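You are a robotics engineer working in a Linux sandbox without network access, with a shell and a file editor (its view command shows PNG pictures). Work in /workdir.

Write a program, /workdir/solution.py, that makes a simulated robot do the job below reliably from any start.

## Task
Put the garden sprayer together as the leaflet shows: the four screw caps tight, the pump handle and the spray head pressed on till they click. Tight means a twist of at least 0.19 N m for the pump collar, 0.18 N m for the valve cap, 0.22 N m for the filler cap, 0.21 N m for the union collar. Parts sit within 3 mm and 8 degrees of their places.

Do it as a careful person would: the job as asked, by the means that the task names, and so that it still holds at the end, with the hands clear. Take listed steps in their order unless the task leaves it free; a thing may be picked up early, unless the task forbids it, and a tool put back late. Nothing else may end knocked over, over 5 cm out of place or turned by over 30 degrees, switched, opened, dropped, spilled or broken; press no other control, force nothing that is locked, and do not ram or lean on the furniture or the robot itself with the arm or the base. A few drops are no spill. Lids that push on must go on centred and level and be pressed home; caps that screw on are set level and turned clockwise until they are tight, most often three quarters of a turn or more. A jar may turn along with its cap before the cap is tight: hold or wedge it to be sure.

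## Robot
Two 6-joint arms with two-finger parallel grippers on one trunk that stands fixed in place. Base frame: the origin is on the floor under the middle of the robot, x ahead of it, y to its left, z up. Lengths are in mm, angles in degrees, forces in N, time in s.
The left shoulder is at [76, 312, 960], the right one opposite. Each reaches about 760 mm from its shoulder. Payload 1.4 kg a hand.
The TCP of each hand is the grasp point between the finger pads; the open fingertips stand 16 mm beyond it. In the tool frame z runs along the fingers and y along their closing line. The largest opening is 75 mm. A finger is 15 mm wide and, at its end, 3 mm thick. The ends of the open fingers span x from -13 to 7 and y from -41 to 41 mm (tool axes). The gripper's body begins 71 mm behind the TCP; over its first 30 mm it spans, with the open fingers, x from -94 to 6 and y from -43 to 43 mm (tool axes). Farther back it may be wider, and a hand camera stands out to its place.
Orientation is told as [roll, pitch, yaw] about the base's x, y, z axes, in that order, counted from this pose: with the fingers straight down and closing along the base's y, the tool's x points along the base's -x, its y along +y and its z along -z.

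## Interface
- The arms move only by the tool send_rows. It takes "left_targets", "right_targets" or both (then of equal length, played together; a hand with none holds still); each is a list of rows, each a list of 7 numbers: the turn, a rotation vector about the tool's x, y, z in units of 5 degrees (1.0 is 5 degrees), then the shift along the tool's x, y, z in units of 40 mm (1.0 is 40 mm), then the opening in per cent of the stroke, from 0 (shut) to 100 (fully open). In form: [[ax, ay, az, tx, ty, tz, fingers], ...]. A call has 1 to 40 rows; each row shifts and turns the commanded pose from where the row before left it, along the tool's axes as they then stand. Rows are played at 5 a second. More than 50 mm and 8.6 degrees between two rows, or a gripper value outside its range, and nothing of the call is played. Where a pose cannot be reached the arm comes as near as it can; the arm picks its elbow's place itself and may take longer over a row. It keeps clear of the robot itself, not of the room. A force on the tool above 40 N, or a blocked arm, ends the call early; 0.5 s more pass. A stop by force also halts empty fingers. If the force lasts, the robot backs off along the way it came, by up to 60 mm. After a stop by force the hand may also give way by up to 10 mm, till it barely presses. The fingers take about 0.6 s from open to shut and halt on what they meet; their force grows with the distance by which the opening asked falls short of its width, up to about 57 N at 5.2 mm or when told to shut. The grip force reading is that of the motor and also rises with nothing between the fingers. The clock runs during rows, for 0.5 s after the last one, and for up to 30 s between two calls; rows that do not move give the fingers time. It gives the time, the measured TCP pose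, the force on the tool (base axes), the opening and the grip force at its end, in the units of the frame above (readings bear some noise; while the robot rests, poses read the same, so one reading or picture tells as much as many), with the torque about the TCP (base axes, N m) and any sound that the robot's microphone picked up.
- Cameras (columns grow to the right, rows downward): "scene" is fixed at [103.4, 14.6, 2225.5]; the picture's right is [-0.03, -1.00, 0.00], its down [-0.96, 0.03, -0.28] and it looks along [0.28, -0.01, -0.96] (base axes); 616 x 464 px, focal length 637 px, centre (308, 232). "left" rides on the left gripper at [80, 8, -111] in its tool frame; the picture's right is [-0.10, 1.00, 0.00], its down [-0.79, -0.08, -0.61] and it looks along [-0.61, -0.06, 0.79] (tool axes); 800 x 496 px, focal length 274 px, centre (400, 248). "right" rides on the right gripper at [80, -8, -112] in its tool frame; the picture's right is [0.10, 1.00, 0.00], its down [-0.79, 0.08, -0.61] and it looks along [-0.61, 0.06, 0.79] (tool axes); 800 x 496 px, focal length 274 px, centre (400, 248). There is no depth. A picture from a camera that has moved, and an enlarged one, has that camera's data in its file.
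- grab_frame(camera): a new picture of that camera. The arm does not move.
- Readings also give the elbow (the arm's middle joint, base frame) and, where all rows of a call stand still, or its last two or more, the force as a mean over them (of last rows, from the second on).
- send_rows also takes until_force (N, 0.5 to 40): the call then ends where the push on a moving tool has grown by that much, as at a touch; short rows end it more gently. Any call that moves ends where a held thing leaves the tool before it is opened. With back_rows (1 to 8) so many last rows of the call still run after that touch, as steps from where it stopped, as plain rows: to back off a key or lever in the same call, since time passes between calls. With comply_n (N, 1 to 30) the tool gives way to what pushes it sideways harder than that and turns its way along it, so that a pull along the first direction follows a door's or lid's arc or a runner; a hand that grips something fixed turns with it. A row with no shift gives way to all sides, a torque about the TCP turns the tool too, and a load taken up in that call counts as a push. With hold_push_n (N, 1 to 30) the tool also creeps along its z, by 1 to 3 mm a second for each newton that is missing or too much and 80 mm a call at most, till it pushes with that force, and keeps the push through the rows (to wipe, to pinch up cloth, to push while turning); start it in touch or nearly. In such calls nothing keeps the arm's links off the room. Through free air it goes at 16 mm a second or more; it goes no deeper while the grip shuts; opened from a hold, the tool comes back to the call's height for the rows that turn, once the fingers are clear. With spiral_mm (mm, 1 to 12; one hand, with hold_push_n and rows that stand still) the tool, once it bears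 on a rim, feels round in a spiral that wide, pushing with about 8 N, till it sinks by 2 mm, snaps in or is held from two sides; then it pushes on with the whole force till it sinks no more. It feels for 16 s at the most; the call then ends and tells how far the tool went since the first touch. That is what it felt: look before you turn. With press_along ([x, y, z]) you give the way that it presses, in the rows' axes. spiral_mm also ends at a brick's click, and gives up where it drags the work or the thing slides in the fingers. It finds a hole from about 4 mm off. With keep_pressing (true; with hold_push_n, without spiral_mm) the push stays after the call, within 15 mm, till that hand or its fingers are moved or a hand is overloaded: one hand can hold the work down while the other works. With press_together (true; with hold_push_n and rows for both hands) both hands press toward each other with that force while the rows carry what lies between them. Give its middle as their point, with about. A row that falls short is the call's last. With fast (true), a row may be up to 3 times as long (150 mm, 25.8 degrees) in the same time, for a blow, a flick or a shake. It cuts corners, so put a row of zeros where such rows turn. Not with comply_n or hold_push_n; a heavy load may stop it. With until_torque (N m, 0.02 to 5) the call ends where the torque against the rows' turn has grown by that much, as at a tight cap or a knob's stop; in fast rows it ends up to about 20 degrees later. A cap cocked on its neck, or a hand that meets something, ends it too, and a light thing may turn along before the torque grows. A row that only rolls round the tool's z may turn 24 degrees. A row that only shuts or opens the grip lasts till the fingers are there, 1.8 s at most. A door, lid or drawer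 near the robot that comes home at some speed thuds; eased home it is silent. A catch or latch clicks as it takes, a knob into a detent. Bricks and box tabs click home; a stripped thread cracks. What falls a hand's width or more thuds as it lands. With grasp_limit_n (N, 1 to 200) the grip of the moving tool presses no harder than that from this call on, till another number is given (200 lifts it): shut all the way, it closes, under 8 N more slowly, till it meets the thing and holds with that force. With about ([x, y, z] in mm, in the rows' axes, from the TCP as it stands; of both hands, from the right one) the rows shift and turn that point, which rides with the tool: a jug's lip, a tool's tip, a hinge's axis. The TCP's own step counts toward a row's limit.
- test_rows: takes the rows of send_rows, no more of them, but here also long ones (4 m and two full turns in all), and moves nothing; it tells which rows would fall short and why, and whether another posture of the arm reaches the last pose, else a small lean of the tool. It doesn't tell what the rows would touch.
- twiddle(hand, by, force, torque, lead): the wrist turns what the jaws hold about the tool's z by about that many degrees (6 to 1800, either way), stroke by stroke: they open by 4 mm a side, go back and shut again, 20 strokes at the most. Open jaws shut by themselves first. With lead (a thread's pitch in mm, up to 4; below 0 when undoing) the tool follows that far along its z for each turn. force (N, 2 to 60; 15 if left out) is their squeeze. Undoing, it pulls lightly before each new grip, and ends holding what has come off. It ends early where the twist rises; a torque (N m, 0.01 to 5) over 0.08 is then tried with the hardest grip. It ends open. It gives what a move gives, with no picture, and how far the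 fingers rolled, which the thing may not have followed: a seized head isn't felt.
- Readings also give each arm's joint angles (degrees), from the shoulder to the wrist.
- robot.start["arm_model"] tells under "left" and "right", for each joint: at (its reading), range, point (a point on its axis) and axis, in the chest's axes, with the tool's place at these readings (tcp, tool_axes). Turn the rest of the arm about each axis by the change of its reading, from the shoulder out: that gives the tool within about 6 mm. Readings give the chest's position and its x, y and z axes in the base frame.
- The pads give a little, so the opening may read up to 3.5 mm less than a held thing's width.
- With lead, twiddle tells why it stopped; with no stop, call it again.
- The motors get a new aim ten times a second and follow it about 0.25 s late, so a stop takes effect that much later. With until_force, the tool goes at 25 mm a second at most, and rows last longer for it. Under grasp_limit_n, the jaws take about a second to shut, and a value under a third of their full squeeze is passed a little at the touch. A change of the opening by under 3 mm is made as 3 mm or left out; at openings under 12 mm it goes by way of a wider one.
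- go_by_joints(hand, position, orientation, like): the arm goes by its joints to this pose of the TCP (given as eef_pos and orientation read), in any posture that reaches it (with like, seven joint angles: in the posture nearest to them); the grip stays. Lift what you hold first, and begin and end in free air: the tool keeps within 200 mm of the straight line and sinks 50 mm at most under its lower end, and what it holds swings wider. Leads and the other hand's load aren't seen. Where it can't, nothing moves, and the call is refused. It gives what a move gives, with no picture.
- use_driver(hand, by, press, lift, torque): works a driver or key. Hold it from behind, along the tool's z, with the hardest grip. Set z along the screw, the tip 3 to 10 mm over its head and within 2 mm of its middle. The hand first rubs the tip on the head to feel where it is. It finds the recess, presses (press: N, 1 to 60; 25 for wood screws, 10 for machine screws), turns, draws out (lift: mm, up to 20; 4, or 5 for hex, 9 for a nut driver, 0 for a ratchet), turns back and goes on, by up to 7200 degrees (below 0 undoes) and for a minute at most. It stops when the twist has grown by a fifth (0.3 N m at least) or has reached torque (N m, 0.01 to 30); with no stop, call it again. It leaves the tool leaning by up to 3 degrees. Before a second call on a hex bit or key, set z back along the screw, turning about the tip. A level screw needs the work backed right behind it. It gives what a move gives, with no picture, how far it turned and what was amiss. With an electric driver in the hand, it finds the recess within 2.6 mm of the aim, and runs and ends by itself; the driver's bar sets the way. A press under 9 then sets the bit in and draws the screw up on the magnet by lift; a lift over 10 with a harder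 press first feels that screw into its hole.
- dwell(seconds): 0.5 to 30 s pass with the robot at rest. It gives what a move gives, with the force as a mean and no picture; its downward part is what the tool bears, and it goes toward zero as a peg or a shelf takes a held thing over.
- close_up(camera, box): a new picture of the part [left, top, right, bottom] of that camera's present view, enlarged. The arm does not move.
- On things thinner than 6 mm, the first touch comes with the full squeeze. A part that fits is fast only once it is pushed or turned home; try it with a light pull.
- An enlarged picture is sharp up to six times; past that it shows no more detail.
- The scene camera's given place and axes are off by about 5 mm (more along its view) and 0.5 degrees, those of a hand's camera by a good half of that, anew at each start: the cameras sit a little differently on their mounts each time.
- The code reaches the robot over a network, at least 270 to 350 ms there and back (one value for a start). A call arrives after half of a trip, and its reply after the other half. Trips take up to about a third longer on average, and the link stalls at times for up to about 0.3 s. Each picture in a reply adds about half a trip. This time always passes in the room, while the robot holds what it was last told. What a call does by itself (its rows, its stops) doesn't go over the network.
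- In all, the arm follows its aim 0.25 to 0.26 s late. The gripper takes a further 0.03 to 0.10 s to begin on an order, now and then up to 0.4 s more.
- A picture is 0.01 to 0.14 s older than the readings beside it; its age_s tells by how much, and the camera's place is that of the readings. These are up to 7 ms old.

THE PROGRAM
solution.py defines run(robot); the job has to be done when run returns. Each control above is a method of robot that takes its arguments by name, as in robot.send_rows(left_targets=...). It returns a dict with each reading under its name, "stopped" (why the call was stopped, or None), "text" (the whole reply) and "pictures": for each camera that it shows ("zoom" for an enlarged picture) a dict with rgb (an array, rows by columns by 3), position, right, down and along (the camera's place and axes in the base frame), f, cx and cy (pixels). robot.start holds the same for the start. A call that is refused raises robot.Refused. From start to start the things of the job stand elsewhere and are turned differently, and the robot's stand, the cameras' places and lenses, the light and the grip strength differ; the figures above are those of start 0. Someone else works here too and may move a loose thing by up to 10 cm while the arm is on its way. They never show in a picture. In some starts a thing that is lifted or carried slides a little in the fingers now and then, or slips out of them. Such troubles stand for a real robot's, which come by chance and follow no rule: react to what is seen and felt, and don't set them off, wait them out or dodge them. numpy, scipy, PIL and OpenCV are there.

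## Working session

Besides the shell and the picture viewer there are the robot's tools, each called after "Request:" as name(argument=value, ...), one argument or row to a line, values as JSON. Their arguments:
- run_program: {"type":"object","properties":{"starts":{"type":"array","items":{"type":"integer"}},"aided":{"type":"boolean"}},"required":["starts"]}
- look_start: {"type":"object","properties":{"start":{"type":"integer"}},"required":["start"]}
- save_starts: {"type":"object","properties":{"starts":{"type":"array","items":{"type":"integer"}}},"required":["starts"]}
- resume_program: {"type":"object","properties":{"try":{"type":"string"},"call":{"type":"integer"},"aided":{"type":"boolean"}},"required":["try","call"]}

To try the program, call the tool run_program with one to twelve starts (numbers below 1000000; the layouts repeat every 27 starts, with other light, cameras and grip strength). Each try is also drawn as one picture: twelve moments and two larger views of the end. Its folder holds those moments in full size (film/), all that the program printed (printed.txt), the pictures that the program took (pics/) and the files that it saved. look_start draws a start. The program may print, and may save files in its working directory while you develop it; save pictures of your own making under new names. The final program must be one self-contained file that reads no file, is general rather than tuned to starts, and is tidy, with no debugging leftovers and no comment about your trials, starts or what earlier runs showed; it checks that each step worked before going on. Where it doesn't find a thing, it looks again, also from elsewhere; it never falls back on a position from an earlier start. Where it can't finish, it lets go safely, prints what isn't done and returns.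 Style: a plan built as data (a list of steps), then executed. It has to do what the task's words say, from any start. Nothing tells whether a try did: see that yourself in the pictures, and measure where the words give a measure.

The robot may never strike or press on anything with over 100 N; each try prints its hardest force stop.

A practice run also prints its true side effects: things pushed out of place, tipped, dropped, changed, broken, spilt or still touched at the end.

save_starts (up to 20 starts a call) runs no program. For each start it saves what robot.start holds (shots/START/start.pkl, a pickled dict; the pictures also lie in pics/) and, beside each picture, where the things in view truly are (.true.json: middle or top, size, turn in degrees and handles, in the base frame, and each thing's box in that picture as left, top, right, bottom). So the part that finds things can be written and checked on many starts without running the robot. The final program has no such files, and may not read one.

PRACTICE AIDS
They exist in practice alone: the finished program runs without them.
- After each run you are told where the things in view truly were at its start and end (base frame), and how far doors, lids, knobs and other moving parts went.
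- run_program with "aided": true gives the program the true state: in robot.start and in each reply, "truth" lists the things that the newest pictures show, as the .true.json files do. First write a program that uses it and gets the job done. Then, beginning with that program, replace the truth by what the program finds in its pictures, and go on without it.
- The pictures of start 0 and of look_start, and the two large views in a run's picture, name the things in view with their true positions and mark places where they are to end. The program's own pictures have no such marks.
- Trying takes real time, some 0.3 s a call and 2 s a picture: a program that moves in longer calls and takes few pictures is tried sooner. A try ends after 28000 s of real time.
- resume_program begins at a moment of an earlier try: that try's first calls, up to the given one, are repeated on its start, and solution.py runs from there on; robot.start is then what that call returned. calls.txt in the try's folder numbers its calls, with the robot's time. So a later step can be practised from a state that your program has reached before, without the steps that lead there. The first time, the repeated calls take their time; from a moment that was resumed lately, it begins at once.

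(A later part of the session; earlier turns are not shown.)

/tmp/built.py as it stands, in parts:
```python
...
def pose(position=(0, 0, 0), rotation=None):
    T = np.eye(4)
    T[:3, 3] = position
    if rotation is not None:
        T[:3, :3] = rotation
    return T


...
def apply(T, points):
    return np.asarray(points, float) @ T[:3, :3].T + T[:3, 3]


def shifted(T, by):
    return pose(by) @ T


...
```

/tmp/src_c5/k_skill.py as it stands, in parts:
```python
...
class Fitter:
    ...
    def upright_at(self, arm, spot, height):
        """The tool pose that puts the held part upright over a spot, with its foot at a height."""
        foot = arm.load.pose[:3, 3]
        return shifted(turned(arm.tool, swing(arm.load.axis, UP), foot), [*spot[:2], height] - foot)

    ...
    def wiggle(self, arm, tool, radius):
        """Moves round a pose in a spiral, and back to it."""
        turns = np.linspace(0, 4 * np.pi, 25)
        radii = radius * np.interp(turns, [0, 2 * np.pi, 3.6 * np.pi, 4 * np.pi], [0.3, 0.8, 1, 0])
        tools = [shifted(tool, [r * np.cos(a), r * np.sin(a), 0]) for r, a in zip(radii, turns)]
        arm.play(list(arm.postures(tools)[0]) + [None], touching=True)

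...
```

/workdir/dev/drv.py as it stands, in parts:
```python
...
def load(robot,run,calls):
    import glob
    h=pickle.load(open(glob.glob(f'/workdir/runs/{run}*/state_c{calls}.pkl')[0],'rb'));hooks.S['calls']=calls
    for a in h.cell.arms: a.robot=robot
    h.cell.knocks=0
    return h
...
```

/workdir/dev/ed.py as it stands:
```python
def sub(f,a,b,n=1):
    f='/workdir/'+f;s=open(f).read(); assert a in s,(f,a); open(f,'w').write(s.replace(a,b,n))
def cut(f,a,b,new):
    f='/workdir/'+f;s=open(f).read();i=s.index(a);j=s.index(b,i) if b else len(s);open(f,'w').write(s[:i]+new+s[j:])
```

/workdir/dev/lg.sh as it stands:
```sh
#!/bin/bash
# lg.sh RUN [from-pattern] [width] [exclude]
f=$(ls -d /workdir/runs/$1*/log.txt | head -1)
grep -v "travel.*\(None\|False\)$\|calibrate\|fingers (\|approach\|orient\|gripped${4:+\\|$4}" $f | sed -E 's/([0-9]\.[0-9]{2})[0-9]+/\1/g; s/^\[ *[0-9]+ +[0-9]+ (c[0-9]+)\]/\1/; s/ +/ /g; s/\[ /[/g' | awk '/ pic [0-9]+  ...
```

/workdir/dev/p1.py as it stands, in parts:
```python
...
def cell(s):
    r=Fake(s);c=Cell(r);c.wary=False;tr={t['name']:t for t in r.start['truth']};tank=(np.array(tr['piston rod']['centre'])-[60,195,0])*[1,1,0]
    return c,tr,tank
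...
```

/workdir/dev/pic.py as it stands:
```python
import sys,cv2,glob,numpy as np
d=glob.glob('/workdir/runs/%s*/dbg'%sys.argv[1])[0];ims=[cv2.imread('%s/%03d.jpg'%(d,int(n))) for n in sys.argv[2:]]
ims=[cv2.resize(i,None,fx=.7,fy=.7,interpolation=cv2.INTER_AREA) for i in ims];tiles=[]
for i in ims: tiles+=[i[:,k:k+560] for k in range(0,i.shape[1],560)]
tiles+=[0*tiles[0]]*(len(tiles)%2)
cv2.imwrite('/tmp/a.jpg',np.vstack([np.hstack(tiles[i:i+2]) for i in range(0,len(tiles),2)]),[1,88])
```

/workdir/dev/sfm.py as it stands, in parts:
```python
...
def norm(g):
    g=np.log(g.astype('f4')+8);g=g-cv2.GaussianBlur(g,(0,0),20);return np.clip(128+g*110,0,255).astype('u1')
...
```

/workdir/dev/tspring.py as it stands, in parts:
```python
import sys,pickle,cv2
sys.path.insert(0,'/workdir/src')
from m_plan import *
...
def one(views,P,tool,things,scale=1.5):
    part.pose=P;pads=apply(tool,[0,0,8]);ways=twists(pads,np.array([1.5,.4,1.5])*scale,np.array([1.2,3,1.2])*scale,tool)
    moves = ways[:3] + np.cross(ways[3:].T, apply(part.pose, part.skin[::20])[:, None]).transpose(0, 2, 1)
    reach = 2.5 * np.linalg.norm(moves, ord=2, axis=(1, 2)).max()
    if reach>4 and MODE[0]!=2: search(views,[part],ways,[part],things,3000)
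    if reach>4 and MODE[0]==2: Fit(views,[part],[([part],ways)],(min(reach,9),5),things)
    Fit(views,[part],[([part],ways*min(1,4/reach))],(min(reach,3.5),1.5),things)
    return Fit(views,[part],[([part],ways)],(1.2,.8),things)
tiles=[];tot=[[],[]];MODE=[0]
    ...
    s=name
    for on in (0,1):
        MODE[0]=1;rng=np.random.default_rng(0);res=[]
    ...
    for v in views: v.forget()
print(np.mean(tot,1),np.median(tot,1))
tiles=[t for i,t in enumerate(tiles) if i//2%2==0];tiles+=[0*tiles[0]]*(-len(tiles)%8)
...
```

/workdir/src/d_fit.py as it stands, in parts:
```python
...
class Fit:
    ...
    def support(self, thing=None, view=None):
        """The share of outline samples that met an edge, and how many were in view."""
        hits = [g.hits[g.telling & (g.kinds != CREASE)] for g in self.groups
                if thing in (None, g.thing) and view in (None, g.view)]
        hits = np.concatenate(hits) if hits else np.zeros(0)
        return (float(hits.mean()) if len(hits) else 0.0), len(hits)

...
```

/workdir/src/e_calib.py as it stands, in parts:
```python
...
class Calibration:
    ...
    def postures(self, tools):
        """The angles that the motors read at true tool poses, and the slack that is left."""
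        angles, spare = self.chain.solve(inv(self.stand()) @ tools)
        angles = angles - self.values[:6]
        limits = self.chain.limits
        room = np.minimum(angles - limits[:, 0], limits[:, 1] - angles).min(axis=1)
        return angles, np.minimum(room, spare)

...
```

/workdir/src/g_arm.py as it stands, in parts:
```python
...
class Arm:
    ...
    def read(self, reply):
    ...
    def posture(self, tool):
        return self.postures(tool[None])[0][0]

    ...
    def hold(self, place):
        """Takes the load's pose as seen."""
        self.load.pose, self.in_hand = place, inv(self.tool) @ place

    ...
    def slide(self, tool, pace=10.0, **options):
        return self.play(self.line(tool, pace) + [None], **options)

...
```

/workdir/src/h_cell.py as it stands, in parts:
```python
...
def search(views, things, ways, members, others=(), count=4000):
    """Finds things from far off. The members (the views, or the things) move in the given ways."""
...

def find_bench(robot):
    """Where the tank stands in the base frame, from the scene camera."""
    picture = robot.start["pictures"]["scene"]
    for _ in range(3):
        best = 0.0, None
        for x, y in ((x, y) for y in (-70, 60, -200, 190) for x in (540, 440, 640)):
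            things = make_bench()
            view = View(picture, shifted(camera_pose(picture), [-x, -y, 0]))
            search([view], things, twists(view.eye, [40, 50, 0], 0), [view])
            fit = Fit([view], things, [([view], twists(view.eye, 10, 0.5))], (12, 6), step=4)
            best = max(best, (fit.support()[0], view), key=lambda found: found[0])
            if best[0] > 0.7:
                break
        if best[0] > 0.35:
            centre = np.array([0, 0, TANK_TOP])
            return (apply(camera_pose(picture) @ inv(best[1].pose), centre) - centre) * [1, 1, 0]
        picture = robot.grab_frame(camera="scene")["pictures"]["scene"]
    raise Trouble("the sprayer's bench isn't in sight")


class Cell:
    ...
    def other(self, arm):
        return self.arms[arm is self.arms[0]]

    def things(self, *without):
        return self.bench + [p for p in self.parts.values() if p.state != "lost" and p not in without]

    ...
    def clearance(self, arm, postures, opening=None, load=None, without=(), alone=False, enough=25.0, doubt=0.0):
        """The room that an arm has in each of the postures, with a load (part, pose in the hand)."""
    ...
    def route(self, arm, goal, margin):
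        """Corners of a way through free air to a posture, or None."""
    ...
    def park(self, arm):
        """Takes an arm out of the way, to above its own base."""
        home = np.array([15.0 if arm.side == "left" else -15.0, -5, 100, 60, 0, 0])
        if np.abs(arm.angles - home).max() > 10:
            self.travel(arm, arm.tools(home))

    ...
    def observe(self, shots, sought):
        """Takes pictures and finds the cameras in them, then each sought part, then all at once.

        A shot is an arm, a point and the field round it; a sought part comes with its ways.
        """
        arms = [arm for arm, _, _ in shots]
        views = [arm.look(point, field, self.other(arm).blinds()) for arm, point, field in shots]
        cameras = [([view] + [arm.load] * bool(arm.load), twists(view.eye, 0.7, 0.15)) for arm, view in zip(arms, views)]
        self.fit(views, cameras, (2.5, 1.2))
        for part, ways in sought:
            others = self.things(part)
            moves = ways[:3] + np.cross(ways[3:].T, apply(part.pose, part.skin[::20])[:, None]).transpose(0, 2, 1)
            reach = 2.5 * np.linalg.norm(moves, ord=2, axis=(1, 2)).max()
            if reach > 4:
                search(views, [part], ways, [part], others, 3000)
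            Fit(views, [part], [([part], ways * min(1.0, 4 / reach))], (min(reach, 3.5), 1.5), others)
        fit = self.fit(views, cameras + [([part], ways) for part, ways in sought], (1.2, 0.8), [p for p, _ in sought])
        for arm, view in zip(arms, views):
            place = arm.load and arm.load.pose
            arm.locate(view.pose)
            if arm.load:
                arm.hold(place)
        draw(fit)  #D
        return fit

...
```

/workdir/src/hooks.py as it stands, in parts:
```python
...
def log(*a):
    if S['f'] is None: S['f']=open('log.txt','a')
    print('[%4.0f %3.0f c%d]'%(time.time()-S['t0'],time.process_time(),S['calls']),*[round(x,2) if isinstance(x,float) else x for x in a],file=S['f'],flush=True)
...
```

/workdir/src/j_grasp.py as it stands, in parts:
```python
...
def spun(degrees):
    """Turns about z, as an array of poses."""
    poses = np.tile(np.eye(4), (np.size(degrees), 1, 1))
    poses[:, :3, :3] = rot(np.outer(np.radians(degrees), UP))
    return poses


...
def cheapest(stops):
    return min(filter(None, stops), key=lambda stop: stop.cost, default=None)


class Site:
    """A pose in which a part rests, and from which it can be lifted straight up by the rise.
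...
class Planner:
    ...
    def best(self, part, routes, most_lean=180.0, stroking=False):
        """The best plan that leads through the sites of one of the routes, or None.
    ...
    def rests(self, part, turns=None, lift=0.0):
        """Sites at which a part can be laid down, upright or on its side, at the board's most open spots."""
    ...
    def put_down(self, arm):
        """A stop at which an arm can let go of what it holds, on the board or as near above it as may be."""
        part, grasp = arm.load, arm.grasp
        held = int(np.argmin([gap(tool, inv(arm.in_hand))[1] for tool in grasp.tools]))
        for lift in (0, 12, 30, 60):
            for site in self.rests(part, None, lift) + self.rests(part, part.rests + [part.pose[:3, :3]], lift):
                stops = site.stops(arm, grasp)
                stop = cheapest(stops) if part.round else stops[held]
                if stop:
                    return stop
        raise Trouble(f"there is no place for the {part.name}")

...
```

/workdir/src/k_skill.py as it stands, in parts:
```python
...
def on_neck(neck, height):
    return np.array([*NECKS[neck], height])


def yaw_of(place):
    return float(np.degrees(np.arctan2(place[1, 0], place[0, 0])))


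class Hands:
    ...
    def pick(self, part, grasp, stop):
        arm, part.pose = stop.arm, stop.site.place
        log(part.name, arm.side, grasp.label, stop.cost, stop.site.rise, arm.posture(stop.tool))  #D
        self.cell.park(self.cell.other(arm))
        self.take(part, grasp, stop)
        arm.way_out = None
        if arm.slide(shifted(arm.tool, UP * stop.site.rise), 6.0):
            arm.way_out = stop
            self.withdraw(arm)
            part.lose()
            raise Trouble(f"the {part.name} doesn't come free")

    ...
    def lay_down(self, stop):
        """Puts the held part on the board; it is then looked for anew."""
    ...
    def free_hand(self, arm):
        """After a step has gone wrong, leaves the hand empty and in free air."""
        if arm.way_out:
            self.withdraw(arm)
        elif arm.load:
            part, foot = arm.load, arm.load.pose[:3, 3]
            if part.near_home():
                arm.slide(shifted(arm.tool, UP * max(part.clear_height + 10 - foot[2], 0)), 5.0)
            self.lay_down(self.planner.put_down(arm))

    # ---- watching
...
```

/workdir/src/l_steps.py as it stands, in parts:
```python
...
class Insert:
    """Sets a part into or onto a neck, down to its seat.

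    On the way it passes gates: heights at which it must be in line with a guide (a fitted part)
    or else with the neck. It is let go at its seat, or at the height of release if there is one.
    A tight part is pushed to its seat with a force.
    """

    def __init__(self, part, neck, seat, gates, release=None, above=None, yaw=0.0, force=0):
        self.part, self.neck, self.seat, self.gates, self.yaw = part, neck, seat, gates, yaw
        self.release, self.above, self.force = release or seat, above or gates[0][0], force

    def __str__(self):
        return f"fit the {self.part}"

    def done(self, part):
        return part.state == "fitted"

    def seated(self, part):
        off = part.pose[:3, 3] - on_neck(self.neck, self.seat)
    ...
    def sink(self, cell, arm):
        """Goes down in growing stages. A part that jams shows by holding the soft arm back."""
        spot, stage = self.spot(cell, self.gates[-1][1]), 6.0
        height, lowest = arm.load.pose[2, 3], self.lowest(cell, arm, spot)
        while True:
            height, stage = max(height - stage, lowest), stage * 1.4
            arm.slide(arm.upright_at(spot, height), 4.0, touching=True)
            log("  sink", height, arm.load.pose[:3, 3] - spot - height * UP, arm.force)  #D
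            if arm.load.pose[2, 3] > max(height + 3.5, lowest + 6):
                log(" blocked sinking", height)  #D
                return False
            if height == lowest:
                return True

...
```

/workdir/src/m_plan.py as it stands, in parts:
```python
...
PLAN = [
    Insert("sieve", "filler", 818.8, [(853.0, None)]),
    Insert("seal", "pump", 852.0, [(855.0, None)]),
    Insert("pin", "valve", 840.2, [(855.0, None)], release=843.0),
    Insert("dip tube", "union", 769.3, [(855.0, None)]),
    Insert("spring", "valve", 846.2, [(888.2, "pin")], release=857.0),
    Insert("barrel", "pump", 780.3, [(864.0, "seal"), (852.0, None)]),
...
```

View /tmp/a.jpg

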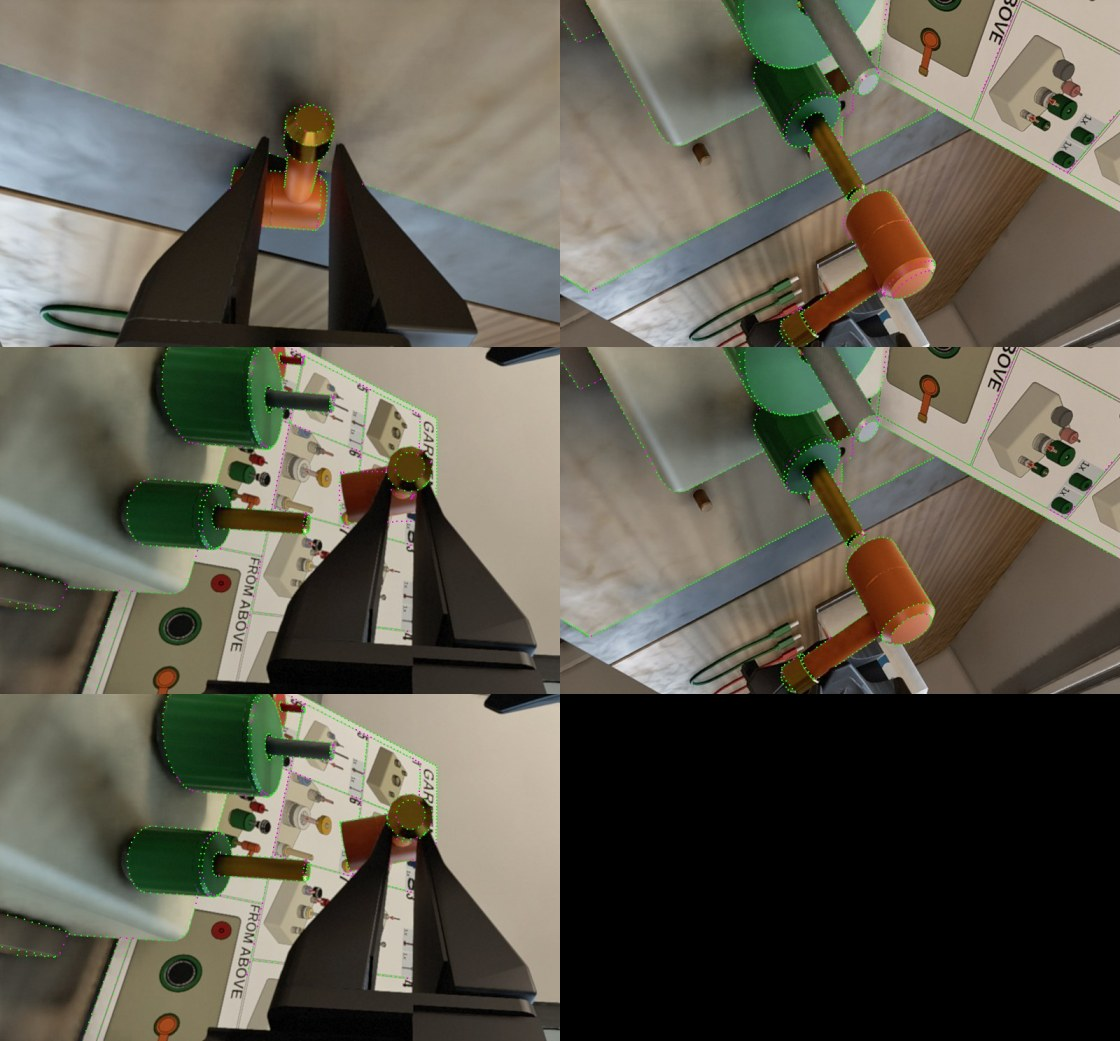

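```bash
cd /workdir; python dev/pic.py 037_start166 72 78 79 80;  dev/lg.sh 037_start175 "STEP 4" 150 | sed -n 1,9p
```

```text
c197 STEP 4 fit the spring
c197 spring left (1.0, 6.2, 50, 19.7, 8, 9.0) 0.51 28 [-27.2 24.3 130.13 -22.39 -1.2 -1.16]
c201 look spring (0.74, 108) [0.34 -0.08 0.32] 0.27 nudge (1.09, 0.10) #63
c203 look spring (0.95, 112) [-2.3 0.9 0.64] 0.19 nudge (3.46, 0.36) #64
c205 at grasp [-0.7 0.79 -0.18 0.17 0.05 0.34]
c213 sight (0.76, 71) (0.95, 95) off [2.04 -3.53 900.57] guide [-0.14 -0.4 ] lean [-3.24 -4.14] F [-4.2 1.7 -0.6] hand [12.05 0.06 22.93] #67
c217 sight (0.76, 73) (0.98, 100) off [0.41 0.01 891.8 ] guide [0.04 -0.62] lean [-0.87 -1.13] F [0.6 -0.4 -0.1] hand [12.24 0.07 22.77] #68
c220 sight (0.81, 76) (0.98, 100) off [0.44 -0.04 891.67] guide [0.18 -0.52] lean [-0.3 0.64] F [-1. 0.7 1.5] hand [12.38 0.08 22.55] #69
c223 sight (0.74, 77) None off [-0. -1.04 882.89] guide None lean [0.4 1.26] F [-2.8 0.9 1. ] hand [12.36 0.07 22.55] #70
```

View /tmp/a.jpg

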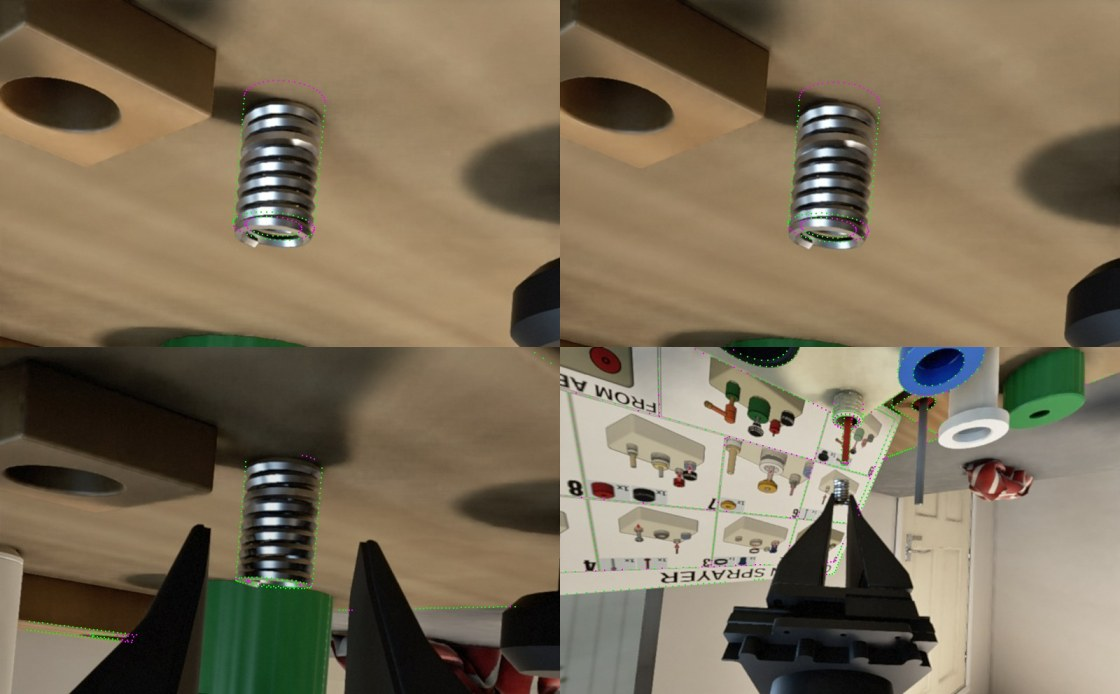

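```bash
cd /workdir/dev; python - <<'E'
from ed import *
sub('src/h_cell.py','''            others = self.things(part)
            moves = ways[:3] + np.cross(ways[3:].T, apply(part.pose, part.skin[::20])[:, None]).transpose(0, 2, 1)
            reach = 2.5 * np.linalg.norm(moves, ord=2, axis=(1, 2)).max()
            if reach > 4:
                search(views, [part], ways, [part], others, 3000)
            Fit(views, [part], [([part], ways * min(1.0, 4 / reach))], (min(reach, 3.5), 1.5), others)
''','''            settle_part(views, part, ways, self.things(part))
''')
sub('src/h_cell.py','''def find_bench(robot):''','''def settle_part(views, part, ways, others):
    """Fits a part from where it is expected and, if it may be far off, from where a search puts it."""
    moves = ways[:3] + np.cross(ways[3:].T, apply(part.pose, part.skin[::20])[:, None]).transpose(0, 2, 1)
    reach = 2.5 * np.linalg.norm(moves, ord=2, axis=(1, 2)).max()
    starts, found = [part.pose], []
    if reach > 4:
        search(views, [part], ways, [part], others, 3000)
        starts.append(part.pose)
    for part.pose in starts:
        fit = Fit(views, [part], [([part], ways * min(1.0, 4 / reach))], (min(reach, 3.5), 1.5), others)
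        found.append((fit.support()[0] - 0.02 * len(found), part.pose))
    part.pose = max(found, key=lambda each: each[0])[1]


def find_bench(robot):''')
sub('src/k_skill.py','''            self.lay_down(self.planner.put_down(arm))
''','''            self.cell.park(self.cell.other(arm))
            self.lay_down(self.planner.put_down(arm))
''')
sub('src/l_steps.py','''    A tight part is pushed to its seat with a force.
    """

    def __init__(self, part, neck, seat, gates, release=None, above=None, yaw=0.0, force=0):
        self.part, self.neck, self.seat, self.gates, self.yaw = part, neck, seat, gates, yaw
        self.release, self.above, self.force = release or seat, above or gates[0][0], force
''','''    It counts as jammed when it holds the arm back by the lag. A tight part is pushed to its seat
    with a force.
    """

    def __init__(self, part, neck, seat, gates, release=None, above=None, yaw=0.0, lag=11.0, force=0):
        self.part, self.neck, self.seat, self.gates, self.yaw = part, neck, seat, gates, yaw
        self.release, self.above, self.lag, self.force = release or seat, above or gates[0][0], lag, force
''')
sub('src/l_steps.py','''            height, stage = max(height - stage, lowest), stage * 1.4
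            arm.slide(arm.upright_at(spot, height), 4.0, touching=True)
''','''            height, stage = lowest if height - stage < lowest + 2 else height - stage, stage * 1.4
            tool = arm.upright_at(spot, height)
            arm.slide(tool, 4.0, touching=True)
            if arm.load.pose[2, 3] > max(height + 3.5, lowest + 6):
                arm.wiggle(tool, 1.5)
''')
sub('src/l_steps.py','''            if arm.load.pose[2, 3] > max(height + 3.5, lowest + 6):
                log(" blocked sinking"''','''            if arm.load.pose[2, 3] > max(height + self.lag, lowest + 6):
                log(" blocked sinking"''')
sub('src/m_plan.py','''release=857.0)''','''release=857.0, lag=3.5)''')
E
cd /workdir; python - <<'E'
s=open('dev/tspring.py').read()
a=s.index("    moves = ways[:3]");b=s.index("    return Fit(views,[part],[([part],ways)],(1.2")
s=s[:a]+"    settle_part(views,part,ways,things)\n"+s[b:]
s=s.replace("for on in (0,1):","for on in (1,):").replace("print(np.mean(tot,1),np.median(tot,1))","print(np.mean(tot[1],0),np.median(tot[1],0))")
open('dev/tspring.py','w').write(s)
E
python dev/tspring.py; cat > /tmp/t3.py <<'E'
import sys,pickle,os,time
sys.path.insert(0,'/workdir/src')
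from m_plan import *
os.chdir('/tmp')
h=pickle.load(open('/workdir/runs/037_start166/state_c929.pkl','rb'));cell=h.cell;part=cell.parts['head'];st=PLAN[17]
rise=st.above-st.release+12
goals=[Site(cell,part,pose(on_neck(st.neck,st.release))@spun(st.yaw+t)[0],rise+5,abs(t)/300) for t in sorted(range(-150,181,30),key=abs)]
starts=h.planner.starts(part);t=time.time()
grasp,pick,put=h.planner.best(part,[(s,g) for g in goals for s in starts]);print(time.time()-t,grasp.label,yaw_of(put.site.place),put.cost)
arm=put.arm;arm.motors=arm.angles=arm.posture(shifted(put.tool,UP*rise));arm.nudge=np.eye(4);arm.opening=11;arm.load=part;arm.grasp=grasp;part.state='held'
P=pose([-2.27,13.85-76,938.65],rot(-np.radians([14,5.28,0]))@put.site.place[:3,:3]);arm.hold(P);print(arm.in_hand[:3,3])
T=arm.upright_at(on_neck('union',0),910);po,sl=arm.postures(T[None]);print(po,sl,cell.clearance(arm,po,without=[part],alone=True))
t=time.time();stop=h.planner.put_down(arm);print(time.time()-t,stop.site.place[:3,3],stop.site.place[:3,2],arm.posture(stop.tool))
goal=arm.posture(shifted(stop.tool,UP*28));print(cell.clearance(arm,np.array([arm.angles,goal]),load=(part,arm.in_hand)))
o=cell.other(arm);o.angles=np.array([15.,-5,100,60,0,0]);t=time.time();print(cell.route(arm,goal,15),time.time()-t)
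E
python /tmp/t3.py
```

```text
[0.55 0.25 1.87 0.95] [0.19 0.1  1.08 1.  ]
21.028749227523804 (0.0, 6.05, -60, 39.0, 11, 15.5) -180.0 1.274417711540331
[-25.22 -22.55  41.84]
[[-13.07  59.28  98.44 -97.48  68.76 125.35]] [-23.22] [25.]
0.41756725311279297 [-67.65 237.   777.52] [ 0.01  1.   -0.07] [ 53.63  60.65  47.54  43.19 -25.12  46.16]
[ 19.89 -66.98]
[array([-20.84,  15.44, 106.28, -33.05,  78.75,  86.89]), array([ 53.63,  58.28,  45.52,  47.58, -25.12,  46.16])] 0.09633684158325195
```

```bash
cd /workdir/dev; python - <<'E'
from ed import *
sub('src/j_grasp.py','''        for lift in (0, 12, 30, 60):
            for site in self.rests(part, None, lift) + self.rests(part, part.rests + [part.pose[:3, :3]], lift):
                stops = site.stops(arm, grasp)
                stop = cheapest(stops) if part.round else stops[held]
                if stop:
                    return stop
''','''        for lift in (0, 12, 30, 60):
            for turns in (None, part.rests + [part.pose[:3, :3]]):
                stops = [site.stops(arm, grasp) for site in self.rests(part, turns, lift)]
                stop = cheapest(cheapest(each) if part.round else each[held] for each in stops)
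                if stop:
                    return stop
''')
E
cd /workdir; python /tmp/t3.py; rm -rf runs/034_start1{35,52,53,54,56,58,59}/pics
```

```text
20.8771493434906 (0.0, 6.05, -60, 39.0, 11, 15.5) -180.0 1.274417711540331
[-25.22 -22.55  41.84]
[[-13.07  59.28  98.44 -97.48  68.76 125.35]] [-23.22] [25.]
0.46893858909606934 [-150.54 -282.87  777.52] [ 0.5   0.86 -0.07] [-11.12  12.98 135.04  -4.79  -6.89  15.37]
[19.89  6.79]
[array([-20.85,  15.44, 106.29, -33.05,  78.75,  86.89]), array([-11.12,   6.1 , 133.16,   3.97,  -6.89,  15.37])] 0.07426238059997559
```

Request:
run_program(
  starts=[164,169,174,176,177,178,182,184,187,188],
)

```text
start 164: the program ran to its end; ended at 2631 s after 1190 calls; force stops 0; side effects: none; picture: runs/038_start164/film.png
truly, at the start (base frame, mm): neck seal middle [390.0, 118.0, 768.0], turned -114.0 degrees; pump barrel middle [722.0, 182.0, 808.0], turned -117.0 degrees; piston rod middle [660.0, 62.0, 832.0], turned -90.0 degrees; guide bush middle [519.0, 36.0, 770.0], turned 161.0 degrees; valve pin middle [448.0, 127.0, 786.0], turned -22.0 degrees; valve spring middle [408.0, 25.0, 772.0], turned 131.0 degrees; filler sieve middle [409.0, -188.0, 783.0], turned 19.0 degrees; dip tube middle [660.0, -323.0, 811.0], turned -90.0 degrees; brass riser middle [480.0, -118.0, 793.0], turned -87.0 degrees; pump collar middle [575.0, 132.0, 783.0], turned -90.0 degrees; pump handle middle [477.0, 184.0, 777.0], turned 94.0 degrees; valve cap middle [464.0, 35.0, 775.0], turned 100.0 degrees; filler cap middle [467.0, -249.0, 774.0], turned 2.0 degrees; union collar middle [497.0, -348.0, 778.0], turned 42.0 degrees; spray head middle [396.0, -311.0, 773.0], turned 68.0 degrees; green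 tube middle [481.0, -734.0, 754.0]
truly, at the end (base frame, mm): piston rod middle [601.0, -132.0, 854.0], turned -113.0 degrees; guide bush middle [601.0, -132.0, 873.0], turned 138.0 degrees; valve pin middle [642.0, -56.0, 864.0], turned -45.0 degrees; brass riser middle [601.0, -208.0, 889.0], turned -106.0 degrees; pump collar middle [601.0, -132.0, 865.0], turned -118.0 degrees; pump handle middle [601.0, -132.0, 923.0], turned 75.0 degrees; valve cap middle [643.0, -56.0, 857.0], turned 62.0 degrees; filler cap middle [571.0, -56.0, 854.0], turned 12.0 degrees; union collar middle [601.0, -208.0, 860.0], turned 43.0 degrees; spray head middle [601.0, -233.0, 923.0], turned -89.0 degrees; sprayer tank middle [601.0, -132.0, 809.0], turned -90.0 degrees; red tea towel middle [721.0, 474.0, 782.0], its own corners [[674.0, 604.0, 751.0], [704.0, 445.0, 751.0], [769.0, 421.0, 757.0], [738.0, 540.0, 815.0]], 14% lying open; green tube middle [481.0, -734.0, 754.0]; garden sprayer board middle [645.0, -133.0, 773.0], turned -90.0 degrees; green plug middle [587.0, -704.0, 756.0], turned -90.0 degrees
fit the pump collar: the pump collar isn't where it was
The sprayer is put together.

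start 169: the program ran to its end; ended at 2371 s after 1056 calls; force stops 0; side effects: none; picture: runs/038_start169/film.png
truly, at the start (base frame, mm): neck seal middle [581.0, 122.0, 768.0], turned -79.0 degrees; pump barrel middle [612.0, 243.0, 808.0], turned 66.0 degrees; piston rod middle [660.0, 162.0, 832.0], turned -90.0 degrees; guide bush middle [420.0, 249.0, 770.0], turned -126.0 degrees; valve pin middle [568.0, 181.0, 786.0], turned 0.0 degrees; valve spring middle [404.0, 198.0, 772.0], turned -51.0 degrees; filler sieve middle [398.0, -256.0, 783.0], turned 109.0 degrees; dip tube middle [660.0, -223.0, 811.0], turned -90.0 degrees; brass riser middle [474.0, -301.0, 793.0], turned -3.0 degrees; pump collar middle [438.0, 12.0, 783.0], turned -132.0 degrees; pump handle middle [519.0, 245.0, 777.0], turned -157.0 degrees; valve cap middle [395.0, 92.0, 775.0], turned 168.0 degrees; filler cap middle [536.0, -294.0, 774.0], turned 23.0 degrees; union collar middle [609.0, -177.0, 778.0], turned 135.0 degrees; spray head middle [392.0, -176.0, 770.0], turned 1.0 degrees; green tube middle [481.0, -634.0, 754.0]
truly, at the end (base frame, mm): piston rod middle [604.0, -31.0, 854.0], turned -109.0 degrees; guide bush middle [604.0, -31.0, 873.0], turned -147.0 degrees; valve pin middle [645.0, 44.0, 864.0], turned -13.0 degrees; brass riser middle [604.0, -108.0, 889.0], turned 19.0 degrees; pump collar middle [604.0, -32.0, 865.0], turned -135.0 degrees; pump handle middle [604.0, -31.0, 923.0], turned -152.0 degrees; valve cap middle [645.0, 44.0, 857.0], turned 169.0 degrees; filler cap middle [573.0, 44.0, 854.0], turned 40.0 degrees; union collar middle [604.0, -108.0, 860.0], turned 84.0 degrees; spray head middle [604.0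, -133.0, 923.0], turned -90.0 degrees; green tube middle [481.0, -634.0, 754.0]; green plug middle [588.0, -604.0, 756.0], turned -90.0 degrees; green plug middle [588.0, -664.0, 756.0], turned -90.0 degrees
fit the pump collar: the pump collar isn't where it was
The sprayer is put together.

start 174: the program ran to its end; ended at 2377 s after 996 calls; force stops 0; side effects: none; picture: runs/038_start174/film.png
truly, at the start (base frame, mm): neck seal middle [351.0, 75.0, 768.0], turned 114.0 degrees; pump barrel middle [671.0, 69.0, 808.0], turned 92.0 degrees; piston rod middle [610.0, 12.0, 832.0], turned -90.0 degrees; guide bush middle [487.0, -32.0, 770.0], turned -43.0 degrees; valve pin middle [340.0, -105.0, 786.0], turned -40.0 degrees; valve spring middle [408.0, 36.0, 772.0], turned 33.0 degrees; filler sieve middle [340.0, -214.0, 783.0], turned 64.0 degrees; dip tube middle [610.0, -373.0, 811.0], turned -90.0 degrees; brass riser middle [540.0, -484.0, 793.0], turned -117.0 degrees; pump collar middle [525.0, 133.0, 783.0], turned 0.0 degrees; pump handle middle [520.0, 58.0, 777.0], turned -134.0 degrees; valve cap middle [560.0, -46.0, 775.0], turned 4.0 degrees; filler cap middle [536.0, -422.0, 774.0], turned -147.0 degrees; union collar middle [665.0, -439.0, 778.0], turned -136.0 degrees; spray head middle [352.0, -428.0, 773.0], turned -99.0 degrees; sprayer tank middle [550.0, -183.0, 809.0], turned -90.0 degrees
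truly, at the end (base frame, mm): piston rod middle [551.0, -183.0, 854.0], turned -104.0 degrees; guide bush middle [551.0, -183.0, 873.0], turned -48.0 degrees; valve pin middle [593.0, -107.0, 864.0], turned -58.0 degrees; brass riser middle [551.0, -259.0, 889.0], turned -81.0 degrees; pump collar middle [551.0, -183.0, 865.0], turned -31.0 degrees; pump handle middle [551.0, -183.0, 923.0], turned -164.0 degrees; valve cap middle [593.0, -107.0, 857.0], turned -8.0 degrees; filler cap middle [521.0, -107.0, 854.0], turned -127.0 degrees; union collar middle [551.0, -259.0, 860.0], turned -136.0 degrees; spray head middle [550.0, -284.0, 923.0], turned -91.0 degrees; sprayer tank middle [551.0, -183.0, 809.0], turned -90.0 degrees; red tea towel middle [671.0, 424.0, 782.0], its own corners [[624.0, 554.0, 751.0], [653.0, 395.0, 751.0], [719.0, 371.0, 757.0], [688.0, 490.0, 815.0]], 14% lying open; garden sprayer board middle [595.0, -183.0, 773.0], turned -90.0 degrees
The sprayer is put together.

start 176: the program ran to its end; ended at 2565 s after 1101 calls; force stops 0; side effects: none; picture: runs/038_start176/film.png
truly, at the start (base frame, mm): neck seal middle [337.0, -36.0, 768.0], turned 31.0 degrees; pump barrel middle [635.0, 231.0, 808.0], turned -165.0 degrees; piston rod middle [610.0, 112.0, 832.0], turned -90.0 degrees; guide bush middle [501.0, 208.0, 770.0], turned -119.0 degrees; valve pin middle [512.0, 150.0, 786.0], turned -77.0 degrees; valve spring middle [557.0, 66.0, 772.0], turned 16.0 degrees; filler sieve middle [443.0, -53.0, 783.0], turned -110.0 degrees; dip tube middle [610.0, -273.0, 811.0], turned -90.0 degrees; brass riser middle [570.0, -242.0, 793.0], turned 0.0 degrees; pump collar middle [352.0, 208.0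, 783.0], turned -174.0 degrees; pump handle middle [430.0, 154.0, 777.0], turned -2.0 degrees; valve cap middle [366.0, 101.0, 775.0], turned 117.0 degrees; filler cap middle [503.0, -229.0, 774.0], turned 85.0 degrees; union collar middle [348.0, -116.0, 778.0], turned -32.0 degrees; spray head middle [441.0, -305.0, 773.0], turned -34.0 degrees; green tube middle [432.0, -684.0, 754.0]
truly, at the end (base frame, mm): piston rod middle [550.0, -82.0, 854.0], turned -114.0 degrees; guide bush middle [550.0, -82.0, 873.0], turned -141.0 degrees; valve pin middle [593.0, -6.0, 864.0], turned -64.0 degrees; brass riser middle [550.0, -159.0, 889.0], turned 7.0 degrees; pump collar middle [551.0, -83.0, 865.0], turned 143.0 degrees; pump handle middle [550.0, -82.0, 923.0], turned -32.0 degrees; valve cap middle [593.0, -7.0, 857.0], turned 95.0 degrees; filler cap middle [521.0, -7.0, 854.0], turned 89.0 degrees; union collar middle [550.0, -159.0, 860.0], turned -63.0 degrees; spray head middle [550.0, -184.0, 923.0], turned -90.0 degrees; green tube middle [432.0, -684.0, 754.0]; green plug middle [538.0, -654.0, 756.0], turned -90.0 degrees; red tea towel middle [671.0, 524.0, 782.0], its own corners [[624.0, 654.0, 751.0], [653.0, 495.0, 751.0], [719.0, 471.0, 757.0], [688.0, 590.0, 815.0]], 14% lying open; sprayer tank middle [551.0, -83.0, 809.0], turned -90.0 degrees; green plug middle [538.0, -714.0, 756.0], turned -90.0 degrees; garden sprayer board middle [595.0, -82.0, 773.0], turned -90.0 degrees
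fit the sieve: the sieve has slipped out of the fingers
fit the spring: the spring isn't where it was
fit the spring: the fingers don't hold the spring
The sprayer is put together.

start 177: the program ran to its end; ended at 2424 s after 1049 calls; force stops 0; side effects: none; picture: runs/038_start177/film.png
truly, at the start (base frame, mm): neck seal middle [345.0, 201.0, 768.0], turned -61.0 degrees; pump barrel middle [237.0, 32.0, 808.0], turned 103.0 degrees; piston rod middle [510.0, 112.0, 832.0], turned -90.0 degrees; guide bush middle [372.0, 133.0, 770.0], turned -113.0 degrees; valve pin middle [248.0, -39.0, 786.0], turned 68.0 degrees; valve spring middle [450.0, 108.0, 772.0], turned 52.0 degrees; filler sieve middle [305.0, -342.0, 783.0], turned -2.0 degrees; dip tube middle [510.0, -273.0, 811.0], turned -90.0 degrees; brass riser middle [321.0, -173.0, 793.0], turned 51.0 degrees; pump collar middle [582.0, 210.0, 783.0], turned 23.0 degrees; pump handle middle [256.0, 213.0, 777.0], turned 162.0 degrees; valve cap middle [441.0, 172.0, 775.0], turned 92.0 degrees; filler cap middle [446.0, -398.0, 774.0], turned -19.0 degrees; union collar middle [588.0, -334.0, 778.0], turned -114.0 degrees; spray head middle [439.0, -250.0, 773.0], turned -63.0 degrees; sprayer tank middle [450.0, -83.0, 809.0], turned -90.0 degrees
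truly, at the end (base frame, mm): piston rod middle [449.0, -83.0, 854.0], turned -110.0 degrees; guide bush middle [449.0, -83.0, 873.0], turned -140.0 degrees; valve pin middle [492.0, -8.0, 864.0], turned 27.0 degrees; brass riser middle [449.0, -160.0, 889.0], turned 48.0 degrees; pump collar middle [450.0, -84.0, 865.0], turned -5.0 degrees; pump handle middle [449.0, -83.0, 923.0], turned 117.0 degrees; valve cap middle [492.0, -8.0, 857.0], turned 59.0 degrees; filler cap middle [420.0, -8.0, 854.0], turned 27.0 degrees; union collar middle [450.0, -160.0, 860.0], turned -113.0 degrees; spray head middle [448.0, -185.0, 924.0], turned -91.0 degrees; red tea towel middle [571.0, 524.0, 782.0], its own corners [[524.0, 654.0, 751.0], [554.0, 495.0, 751.0], [619.0, 471.0, 757.0], [588.0, 590.0, 815.0]], 14% lying open; green plug middle [437.0, -654.0, 756.0], turned -90.0 degrees; sprayer tank middle [450.0, -84.0, 809.0], turned -90.0 degrees; green tube middle [331.0, -684.0, 754.0]; garden sprayer board middle [495.0, -83.0, 773.0], turned -90.0 degrees; green plug middle [437.0, -714.0, 756.0], turned -90.0 degrees
fit the spring: the spring isn't where it was
The sprayer is put together.

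start 178: the program ran to its end; ended at 2648 s after 1133 calls; force stops 0; side effects: none; picture: runs/038_start178/film.png
truly, at the start (base frame, mm): neck seal middle [336.0, 146.0, 768.0], turned 125.0 degrees; pump barrel middle [614.0, 283.0, 808.0], turned 82.0 degrees; piston rod middle [610.0, 162.0, 832.0], turned -90.0 degrees; guide bush middle [548.0, 120.0, 770.0], turned 104.0 degrees; valve pin middle [355.0, 251.0, 786.0], turned -129.0 degrees; valve spring middle [472.0, 142.0, 772.0], turned -83.0 degrees; filler sieve middle [422.0, -201.0, 783.0], turned 148.0 degrees; dip tube middle [610.0, -223.0, 811.0], turned -90.0 degrees; brass riser middle [491.0, -343.0, 793.0], turned 29.0 degrees; pump collar middle [536.0, 243.0, 783.0], turned -110.0 degrees; pump handle middle [451.0, 270.0, 777.0], turned -129.0 degrees; valve cap middle [453.0, 103.0, 775.0], turned -173.0 degrees; filler cap middle [570.0, -274.0, 774.0], turned -94.0 degrees; union collar middle [432.0, -326.0, 778.0], turned -3.0 degrees; spray head middle [424.0, -19.0, 773.0], turned -79.0 degrees; sprayer tank middle [550.0, -33.0, 809.0], turned -90.0 degrees
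truly, at the end (base frame, mm): piston rod middle [552.0, -32.0, 854.0], turned -110.0 degrees; guide bush middle [552.0, -33.0, 873.0], turned 91.0 degrees; valve pin middle [592.0, 44.0, 864.0], turned -161.0 degrees; brass riser middle [550.0, -108.0, 889.0], turned 51.0 degrees; pump collar middle [551.0, -33.0, 865.0], turned -144.0 degrees; pump handle middle [552.0, -32.0, 923.0], turned -160.0 degrees; valve cap middle [592.0, 43.0, 857.0], turned 173.0 degrees; filler cap middle [520.0, 43.0, 854.0], turned -63.0 degrees; union collar middle [551.0, -109.0, 860.0], turned 6.0 degrees; spray head middle [550.0, -134.0, 923.0], turned -90.0 degrees; green tube middle [431.0, -634.0, 754.0]; green plug middle [538.0, -604.0, 756.0], turned -90.0 degrees; green plug middle [538.0, -664.0, 756.0], turned -90.0 degrees; red tea towel middle [671.0, 574.0, 782.0], its own corners [[624.0, 704.0, 751.0], [653.0, 545.0, 751.0], [719.0, 521.0, 757.0], [688.0, 640.0, 815.0]], 14% lying open; sprayer tank middle [551.0, -33.0, 809.0], turned -90.0 degrees; red tube middle [432.0, -760.0, 754.0]
fit the sieve: the sieve isn't where it was
fit the spring: the fingers don't hold the spring
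fit the spring: the fingers don't hold the spring
The sprayer is put together.

start 182: the program ran to its end; ended at 2451 s after 1049 calls; force stops 0; side effects: none; picture: runs/038_start182/film.png
truly, at the start (base frame, mm): neck seal middle [586.0, 244.0, 765.0], turned -52.0 degrees; pump barrel middle [657.0, 202.0, 808.0], turned -107.0 degrees; piston rod middle [560.0, 112.0, 832.0], turned -90.0 degrees; guide bush middle [496.0, 71.0, 770.0], turned 112.0 degrees; valve pin middle [435.0, 97.0, 786.0], turned 88.0 degrees; valve spring middle [300.0, 169.0, 772.0], turned 50.0 degrees; filler sieve middle [388.0, -123.0, 783.0], turned -39.0 degrees; dip tube middle [560.0, -273.0, 811.0], turned -90.0 degrees; brass riser middle [360.0, -301.0, 793.0], turned -108.0 degrees; pump collar middle [484.0, 222.0, 783.0], turned 151.0 degrees; pump handle middle [370.0, 205.0, 777.0], turned 75.0 degrees; valve cap middle [304.0, 89.0, 775.0], turned -78.0 degrees; filler cap middle [305.0, -190.0, 774.0], turned 153.0 degrees; union collar middle [464.0, -257.0, 778.0], turned 21.0 degrees; spray head middle [480.0, -369.0, 773.0], turned 1.0 degrees; sprayer tank middle [500.0, -83.0, 809.0], turned -90.0 degrees
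truly, at the end (base frame, mm): piston rod middle [501.0, -83.0, 854.0], turned -112.0 degrees; guide bush middle [501.0, -83.0, 873.0], turned 97.0 degrees; valve pin middle [543.0, -7.0, 864.0], turned 81.0 degrees; brass riser middle [500.0, -159.0, 889.0], turned -86.0 degrees; pump collar middle [500.0, -83.0, 865.0], turned 124.0 degrees; pump handle middle [501.0, -83.0, 923.0], turned 34.0 degrees; valve cap middle [543.0, -7.0, 857.0], turned -130.0 degrees; filler cap middle [471.0, -7.0, 854.0], turned 177.0 degrees; union collar middle [500.0, -159.0, 860.0], turned 18.0 degrees; spray head middle [500.0, -184.0, 923.0], turned -91.0 degrees; red tea towel middle [621.0, 524.0, 782.0], its own corners [[574.0, 654.0, 751.0], [603.0, 495.0, 751.0], [669.0, 471.0, 757.0], [638.0, 590.0, 815.0]], 14% lying open; green plug middle [488.0, -654.0, 756.0], turned -90.0 degrees; green tube middle [382.0, -684.0, 754.0]; sprayer tank middle [500.0, -83.0, 809.0], turned -90.0 degrees; green plug middle [488.0, -714.0, 756.0], turned -90.0 degrees; garden sprayer board middle [545.0, -83.0, 773.0], turned -90.0 degrees
fit the spring: the spring has slipped out of the fingers
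fit the spring: the spring isn't where it was
fit the spring: the spring can't be grasped
fit the spring: the spring can't be grasped
The sprayer is put together.

start 184: the program ran to its end; ended at 2819 s after 1232 calls; force stops 0; side effects: none; picture: runs/038_start184/film.png
truly, at the start (base frame, mm): neck seal middle [379.0, 147.0, 768.0], turned 159.0 degrees; pump barrel middle [709.0, 133.0, 808.0], turned -55.0 degrees; piston rod middle [610.0, 62.0, 832.0], turned -90.0 degrees; guide bush middle [557.0, 22.0, 770.0], turned 134.0 degrees; valve pin middle [479.0, 71.0, 786.0], turned 23.0 degrees; valve spring middle [327.0, 113.0, 760.0], turned -89.0 degrees; filler sieve middle [372.0, -401.0, 783.0], turned 146.0 degrees; dip tube middle [610.0, -323.0, 811.0], turned -90.0 degrees; brass riser middle [559.0, -287.0, 793.0], turned -33.0 degrees; pump collar middle [368.0, -94.0, 783.0], turned 66.0 degrees; pump handle middle [440.0, 132.0, 777.0], turned -90.0 degrees; valve cap middle [380.0, 36.0, 775.0], turned 33.0 degrees; filler cap middle [360.0, -214.0, 774.0], turned -144.0 degrees; union collar middle [451.0, -322.0, 778.0], turned -26.0 degrees; spray head middle [478.0, -387.0, 773.0], turned 16.0 degrees; sprayer tank middle [550.0, -133.0, 809.0], turned -90.0 degrees
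truly, at the end (base frame, mm): piston rod middle [550.0, -133.0, 854.0], turned -101.0 degrees; guide bush middle [551.0, -134.0, 873.0], turned 160.0 degrees; valve pin middle [593.0, -57.0, 864.0], turned 3.0 degrees; brass riser middle [550.0, -210.0, 889.0], turned -20.0 degrees; pump collar middle [551.0, -133.0, 865.0], turned 58.0 degrees; pump handle middle [550.0, -133.0, 923.0], turned -113.0 degrees; valve cap middle [593.0, -57.0, 857.0], turned -13.0 degrees; filler cap middle [521.0, -57.0, 854.0], turned -131.0 degrees; union collar middle [551.0, -209.0, 860.0], turned -31.0 degrees; spray head middle [550.0, -235.0, 923.0], turned -89.0 degrees; sprayer tank middle [551.0, -133.0, 809.0], turned -90.0 degrees; red tea towel middle [671.0, 474.0, 782.0], its own corners [[624.0, 604.0, 751.0], [654.0, 445.0, 751.0], [719.0, 421.0, 757.0], [688.0, 540.0, 815.0]], 14% lying open; garden sprayer board middle [595.0, -133.0, 773.0], turned -90.0 degrees; green tube middle [431.0, -734.0, 754.0]; green plug middle [537.0, -704.0, 756.0], turned -90.0 degrees
fit the seal: the seal isn't seen in the hand
fit the seal: the seal has slipped out of the fingers
The sprayer is put together.

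start 187: the program ran to its end; ended at 2639 s after 1157 calls; force stops 0; side effects: none; picture: runs/038_start187/film.png
truly, at the start (base frame, mm): neck seal middle [408.0, -62.0, 768.0], turned -143.0 degrees; pump barrel middle [686.0, 133.0, 808.0], turned 2.0 degrees; piston rod middle [610.0, 62.0, 832.0], turned -90.0 degrees; guide bush middle [543.0, 83.0, 770.0], turned -93.0 degrees; valve pin middle [572.0, 171.0, 786.0], turned 25.0 degrees; valve spring middle [354.0, -12.0, 772.0], turned 93.0 degrees; filler sieve middle [459.0, -275.0, 783.0], turned 54.0 degrees; dip tube middle [610.0, -323.0, 811.0], turned -90.0 degrees; brass riser middle [342.0, -231.0, 793.0], turned 78.0 degrees; pump collar middle [371.0, 158.0, 783.0], turned -80.0 degrees; pump handle middle [517.0, 169.0, 777.0], turned -156.0 degrees; valve cap middle [454.0, 122.0, 775.0], turned 105.0 degrees; filler cap middle [369.0, -166.0, 774.0], turned -46.0 degrees; union collar middle [441.0, -408.0, 778.0], turned -72.0 degrees; spray head middle [534.0, -421.0, 773.0], turned -68.0 degrees; sprayer tank middle [550.0, -133.0, 809.0], turned -90.0 degrees
truly, at the end (base frame, mm): piston rod middle [551.0, -134.0, 854.0], turned -111.0 degrees; guide bush middle [551.0, -134.0, 873.0], turned -114.0 degrees; valve pin middle [592.0, -58.0, 864.0], turned 21.0 degrees; brass riser middle [550.0, -209.0, 889.0], turned 63.0 degrees; pump collar middle [550.0, -133.0, 865.0], turned -117.0 degrees; pump handle middle [551.0, -134.0, 923.0], turned 179.0 degrees; valve cap middle [592.0, -58.0, 857.0], turned 77.0 degrees; filler cap middle [520.0, -57.0, 854.0], turned -55.0 degrees; union collar middle [550.0, -209.0, 860.0], turned -52.0 degrees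; spray head middle [550.0, -235.0, 923.0], turned -90.0 degrees; sprayer tank middle [550.0, -133.0, 809.0], turned -90.0 degrees; red tea towel middle [671.0, 474.0, 782.0], its own corners [[624.0, 604.0, 751.0], [654.0, 445.0, 751.0], [719.0, 421.0, 757.0], [688.0, 540.0, 815.0]], 14% lying open; garden sprayer board middle [595.0, -133.0, 773.0], turned -90.0 degrees; green tube middle [431.0, -734.0, 754.0]; green plug middle [537.0, -704.0, 756.0], turned -90.0 degrees
fit the seal: the seal has slipped out of the fingers
fit the seal: the seal has slipped out of the fingers
fit the seal: the seal has slipped out of the fingers
fit the spring: the spring isn't where it was
fit the valve cap: the valve cap isn't where it was
The sprayer is put together.

start 188: the program ran to its end; ended at 2170 s after 950 calls; force stops 0; side effects: none; picture: runs/038_start188/film.png
truly, at the start (base frame, mm): neck seal middle [415.0, 197.0, 768.0], turned -90.0 degrees; pump barrel middle [626.0, 318.0, 808.0], turned 133.0 degrees; piston rod middle [560.0, 212.0, 832.0], turned -90.0 degrees; guide bush middle [511.0, 220.0, 770.0], turned 178.0 degrees; valve pin middle [304.0, 183.0, 786.0], turned -10.0 degrees; valve spring middle [293.0, 257.0, 772.0], turned -79.0 degrees; filler sieve middle [391.0, 1.0, 783.0], turned 36.0 degrees; dip tube middle [560.0, -173.0, 811.0], turned -90.0 degrees; brass riser middle [407.0, -177.0, 793.0], turned 149.0 degrees; pump collar middle [458.0, 300.0, 783.0], turned -104.0 degrees; pump handle middle [362.0, 280.0, 777.0], turned -74.0 degrees; valve cap middle [319.0, 369.0, 765.0], turned 7.0 degrees; filler cap middle [334.0, -213.0, 774.0], turned -15.0 degrees; union collar middle [496.0,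 -132.0, 778.0], turned -41.0 degrees; spray head middle [485.0, -236.0, 773.0], turned 127.0 degrees; green tube middle [381.0, -584.0, 754.0]
truly, at the end (base frame, mm): piston rod middle [502.0, 16.0, 854.0], turned -107.0 degrees; guide bush middle [502.0, 15.0, 873.0], turned 164.0 degrees; valve pin middle [543.0, 92.0, 864.0], turned 30.0 degrees; brass riser middle [501.0, -60.0, 889.0], turned 153.0 degrees; pump collar middle [501.0, 16.0, 865.0], turned -131.0 degrees; pump handle middle [502.0, 16.0, 923.0], turned -85.0 degrees; valve cap middle [543.0, 92.0, 857.0], turned -62.0 degrees; filler cap middle [471.0, 92.0, 854.0], turned 1.0 degrees; union collar middle [501.0, -60.0, 860.0], turned -67.0 degrees; spray head middle [500.0, -85.0, 923.0], turned -91.0 degrees; green tube middle [381.0, -584.0, 754.0]; green plug middle [487.0, -554.0, 756.0], turned -90.0 degrees; green plug middle [487.0, -614.0, 756.0], turned -90.0 degrees; red plug middle [487.0, -680.0, 756.0], turned -90.0 degrees; red tube middle [381.0, -710.0, 754.0]; red tea towel middle [621.0, 624.0, 782.0], its own corners [[574.0, 754.0, 751.0], [604.0, 595.0, 751.0], [669.0, 571.0, 757.0], [638.0, 690.0, 815.0]], 14% lying open
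The sprayer is put together.
```

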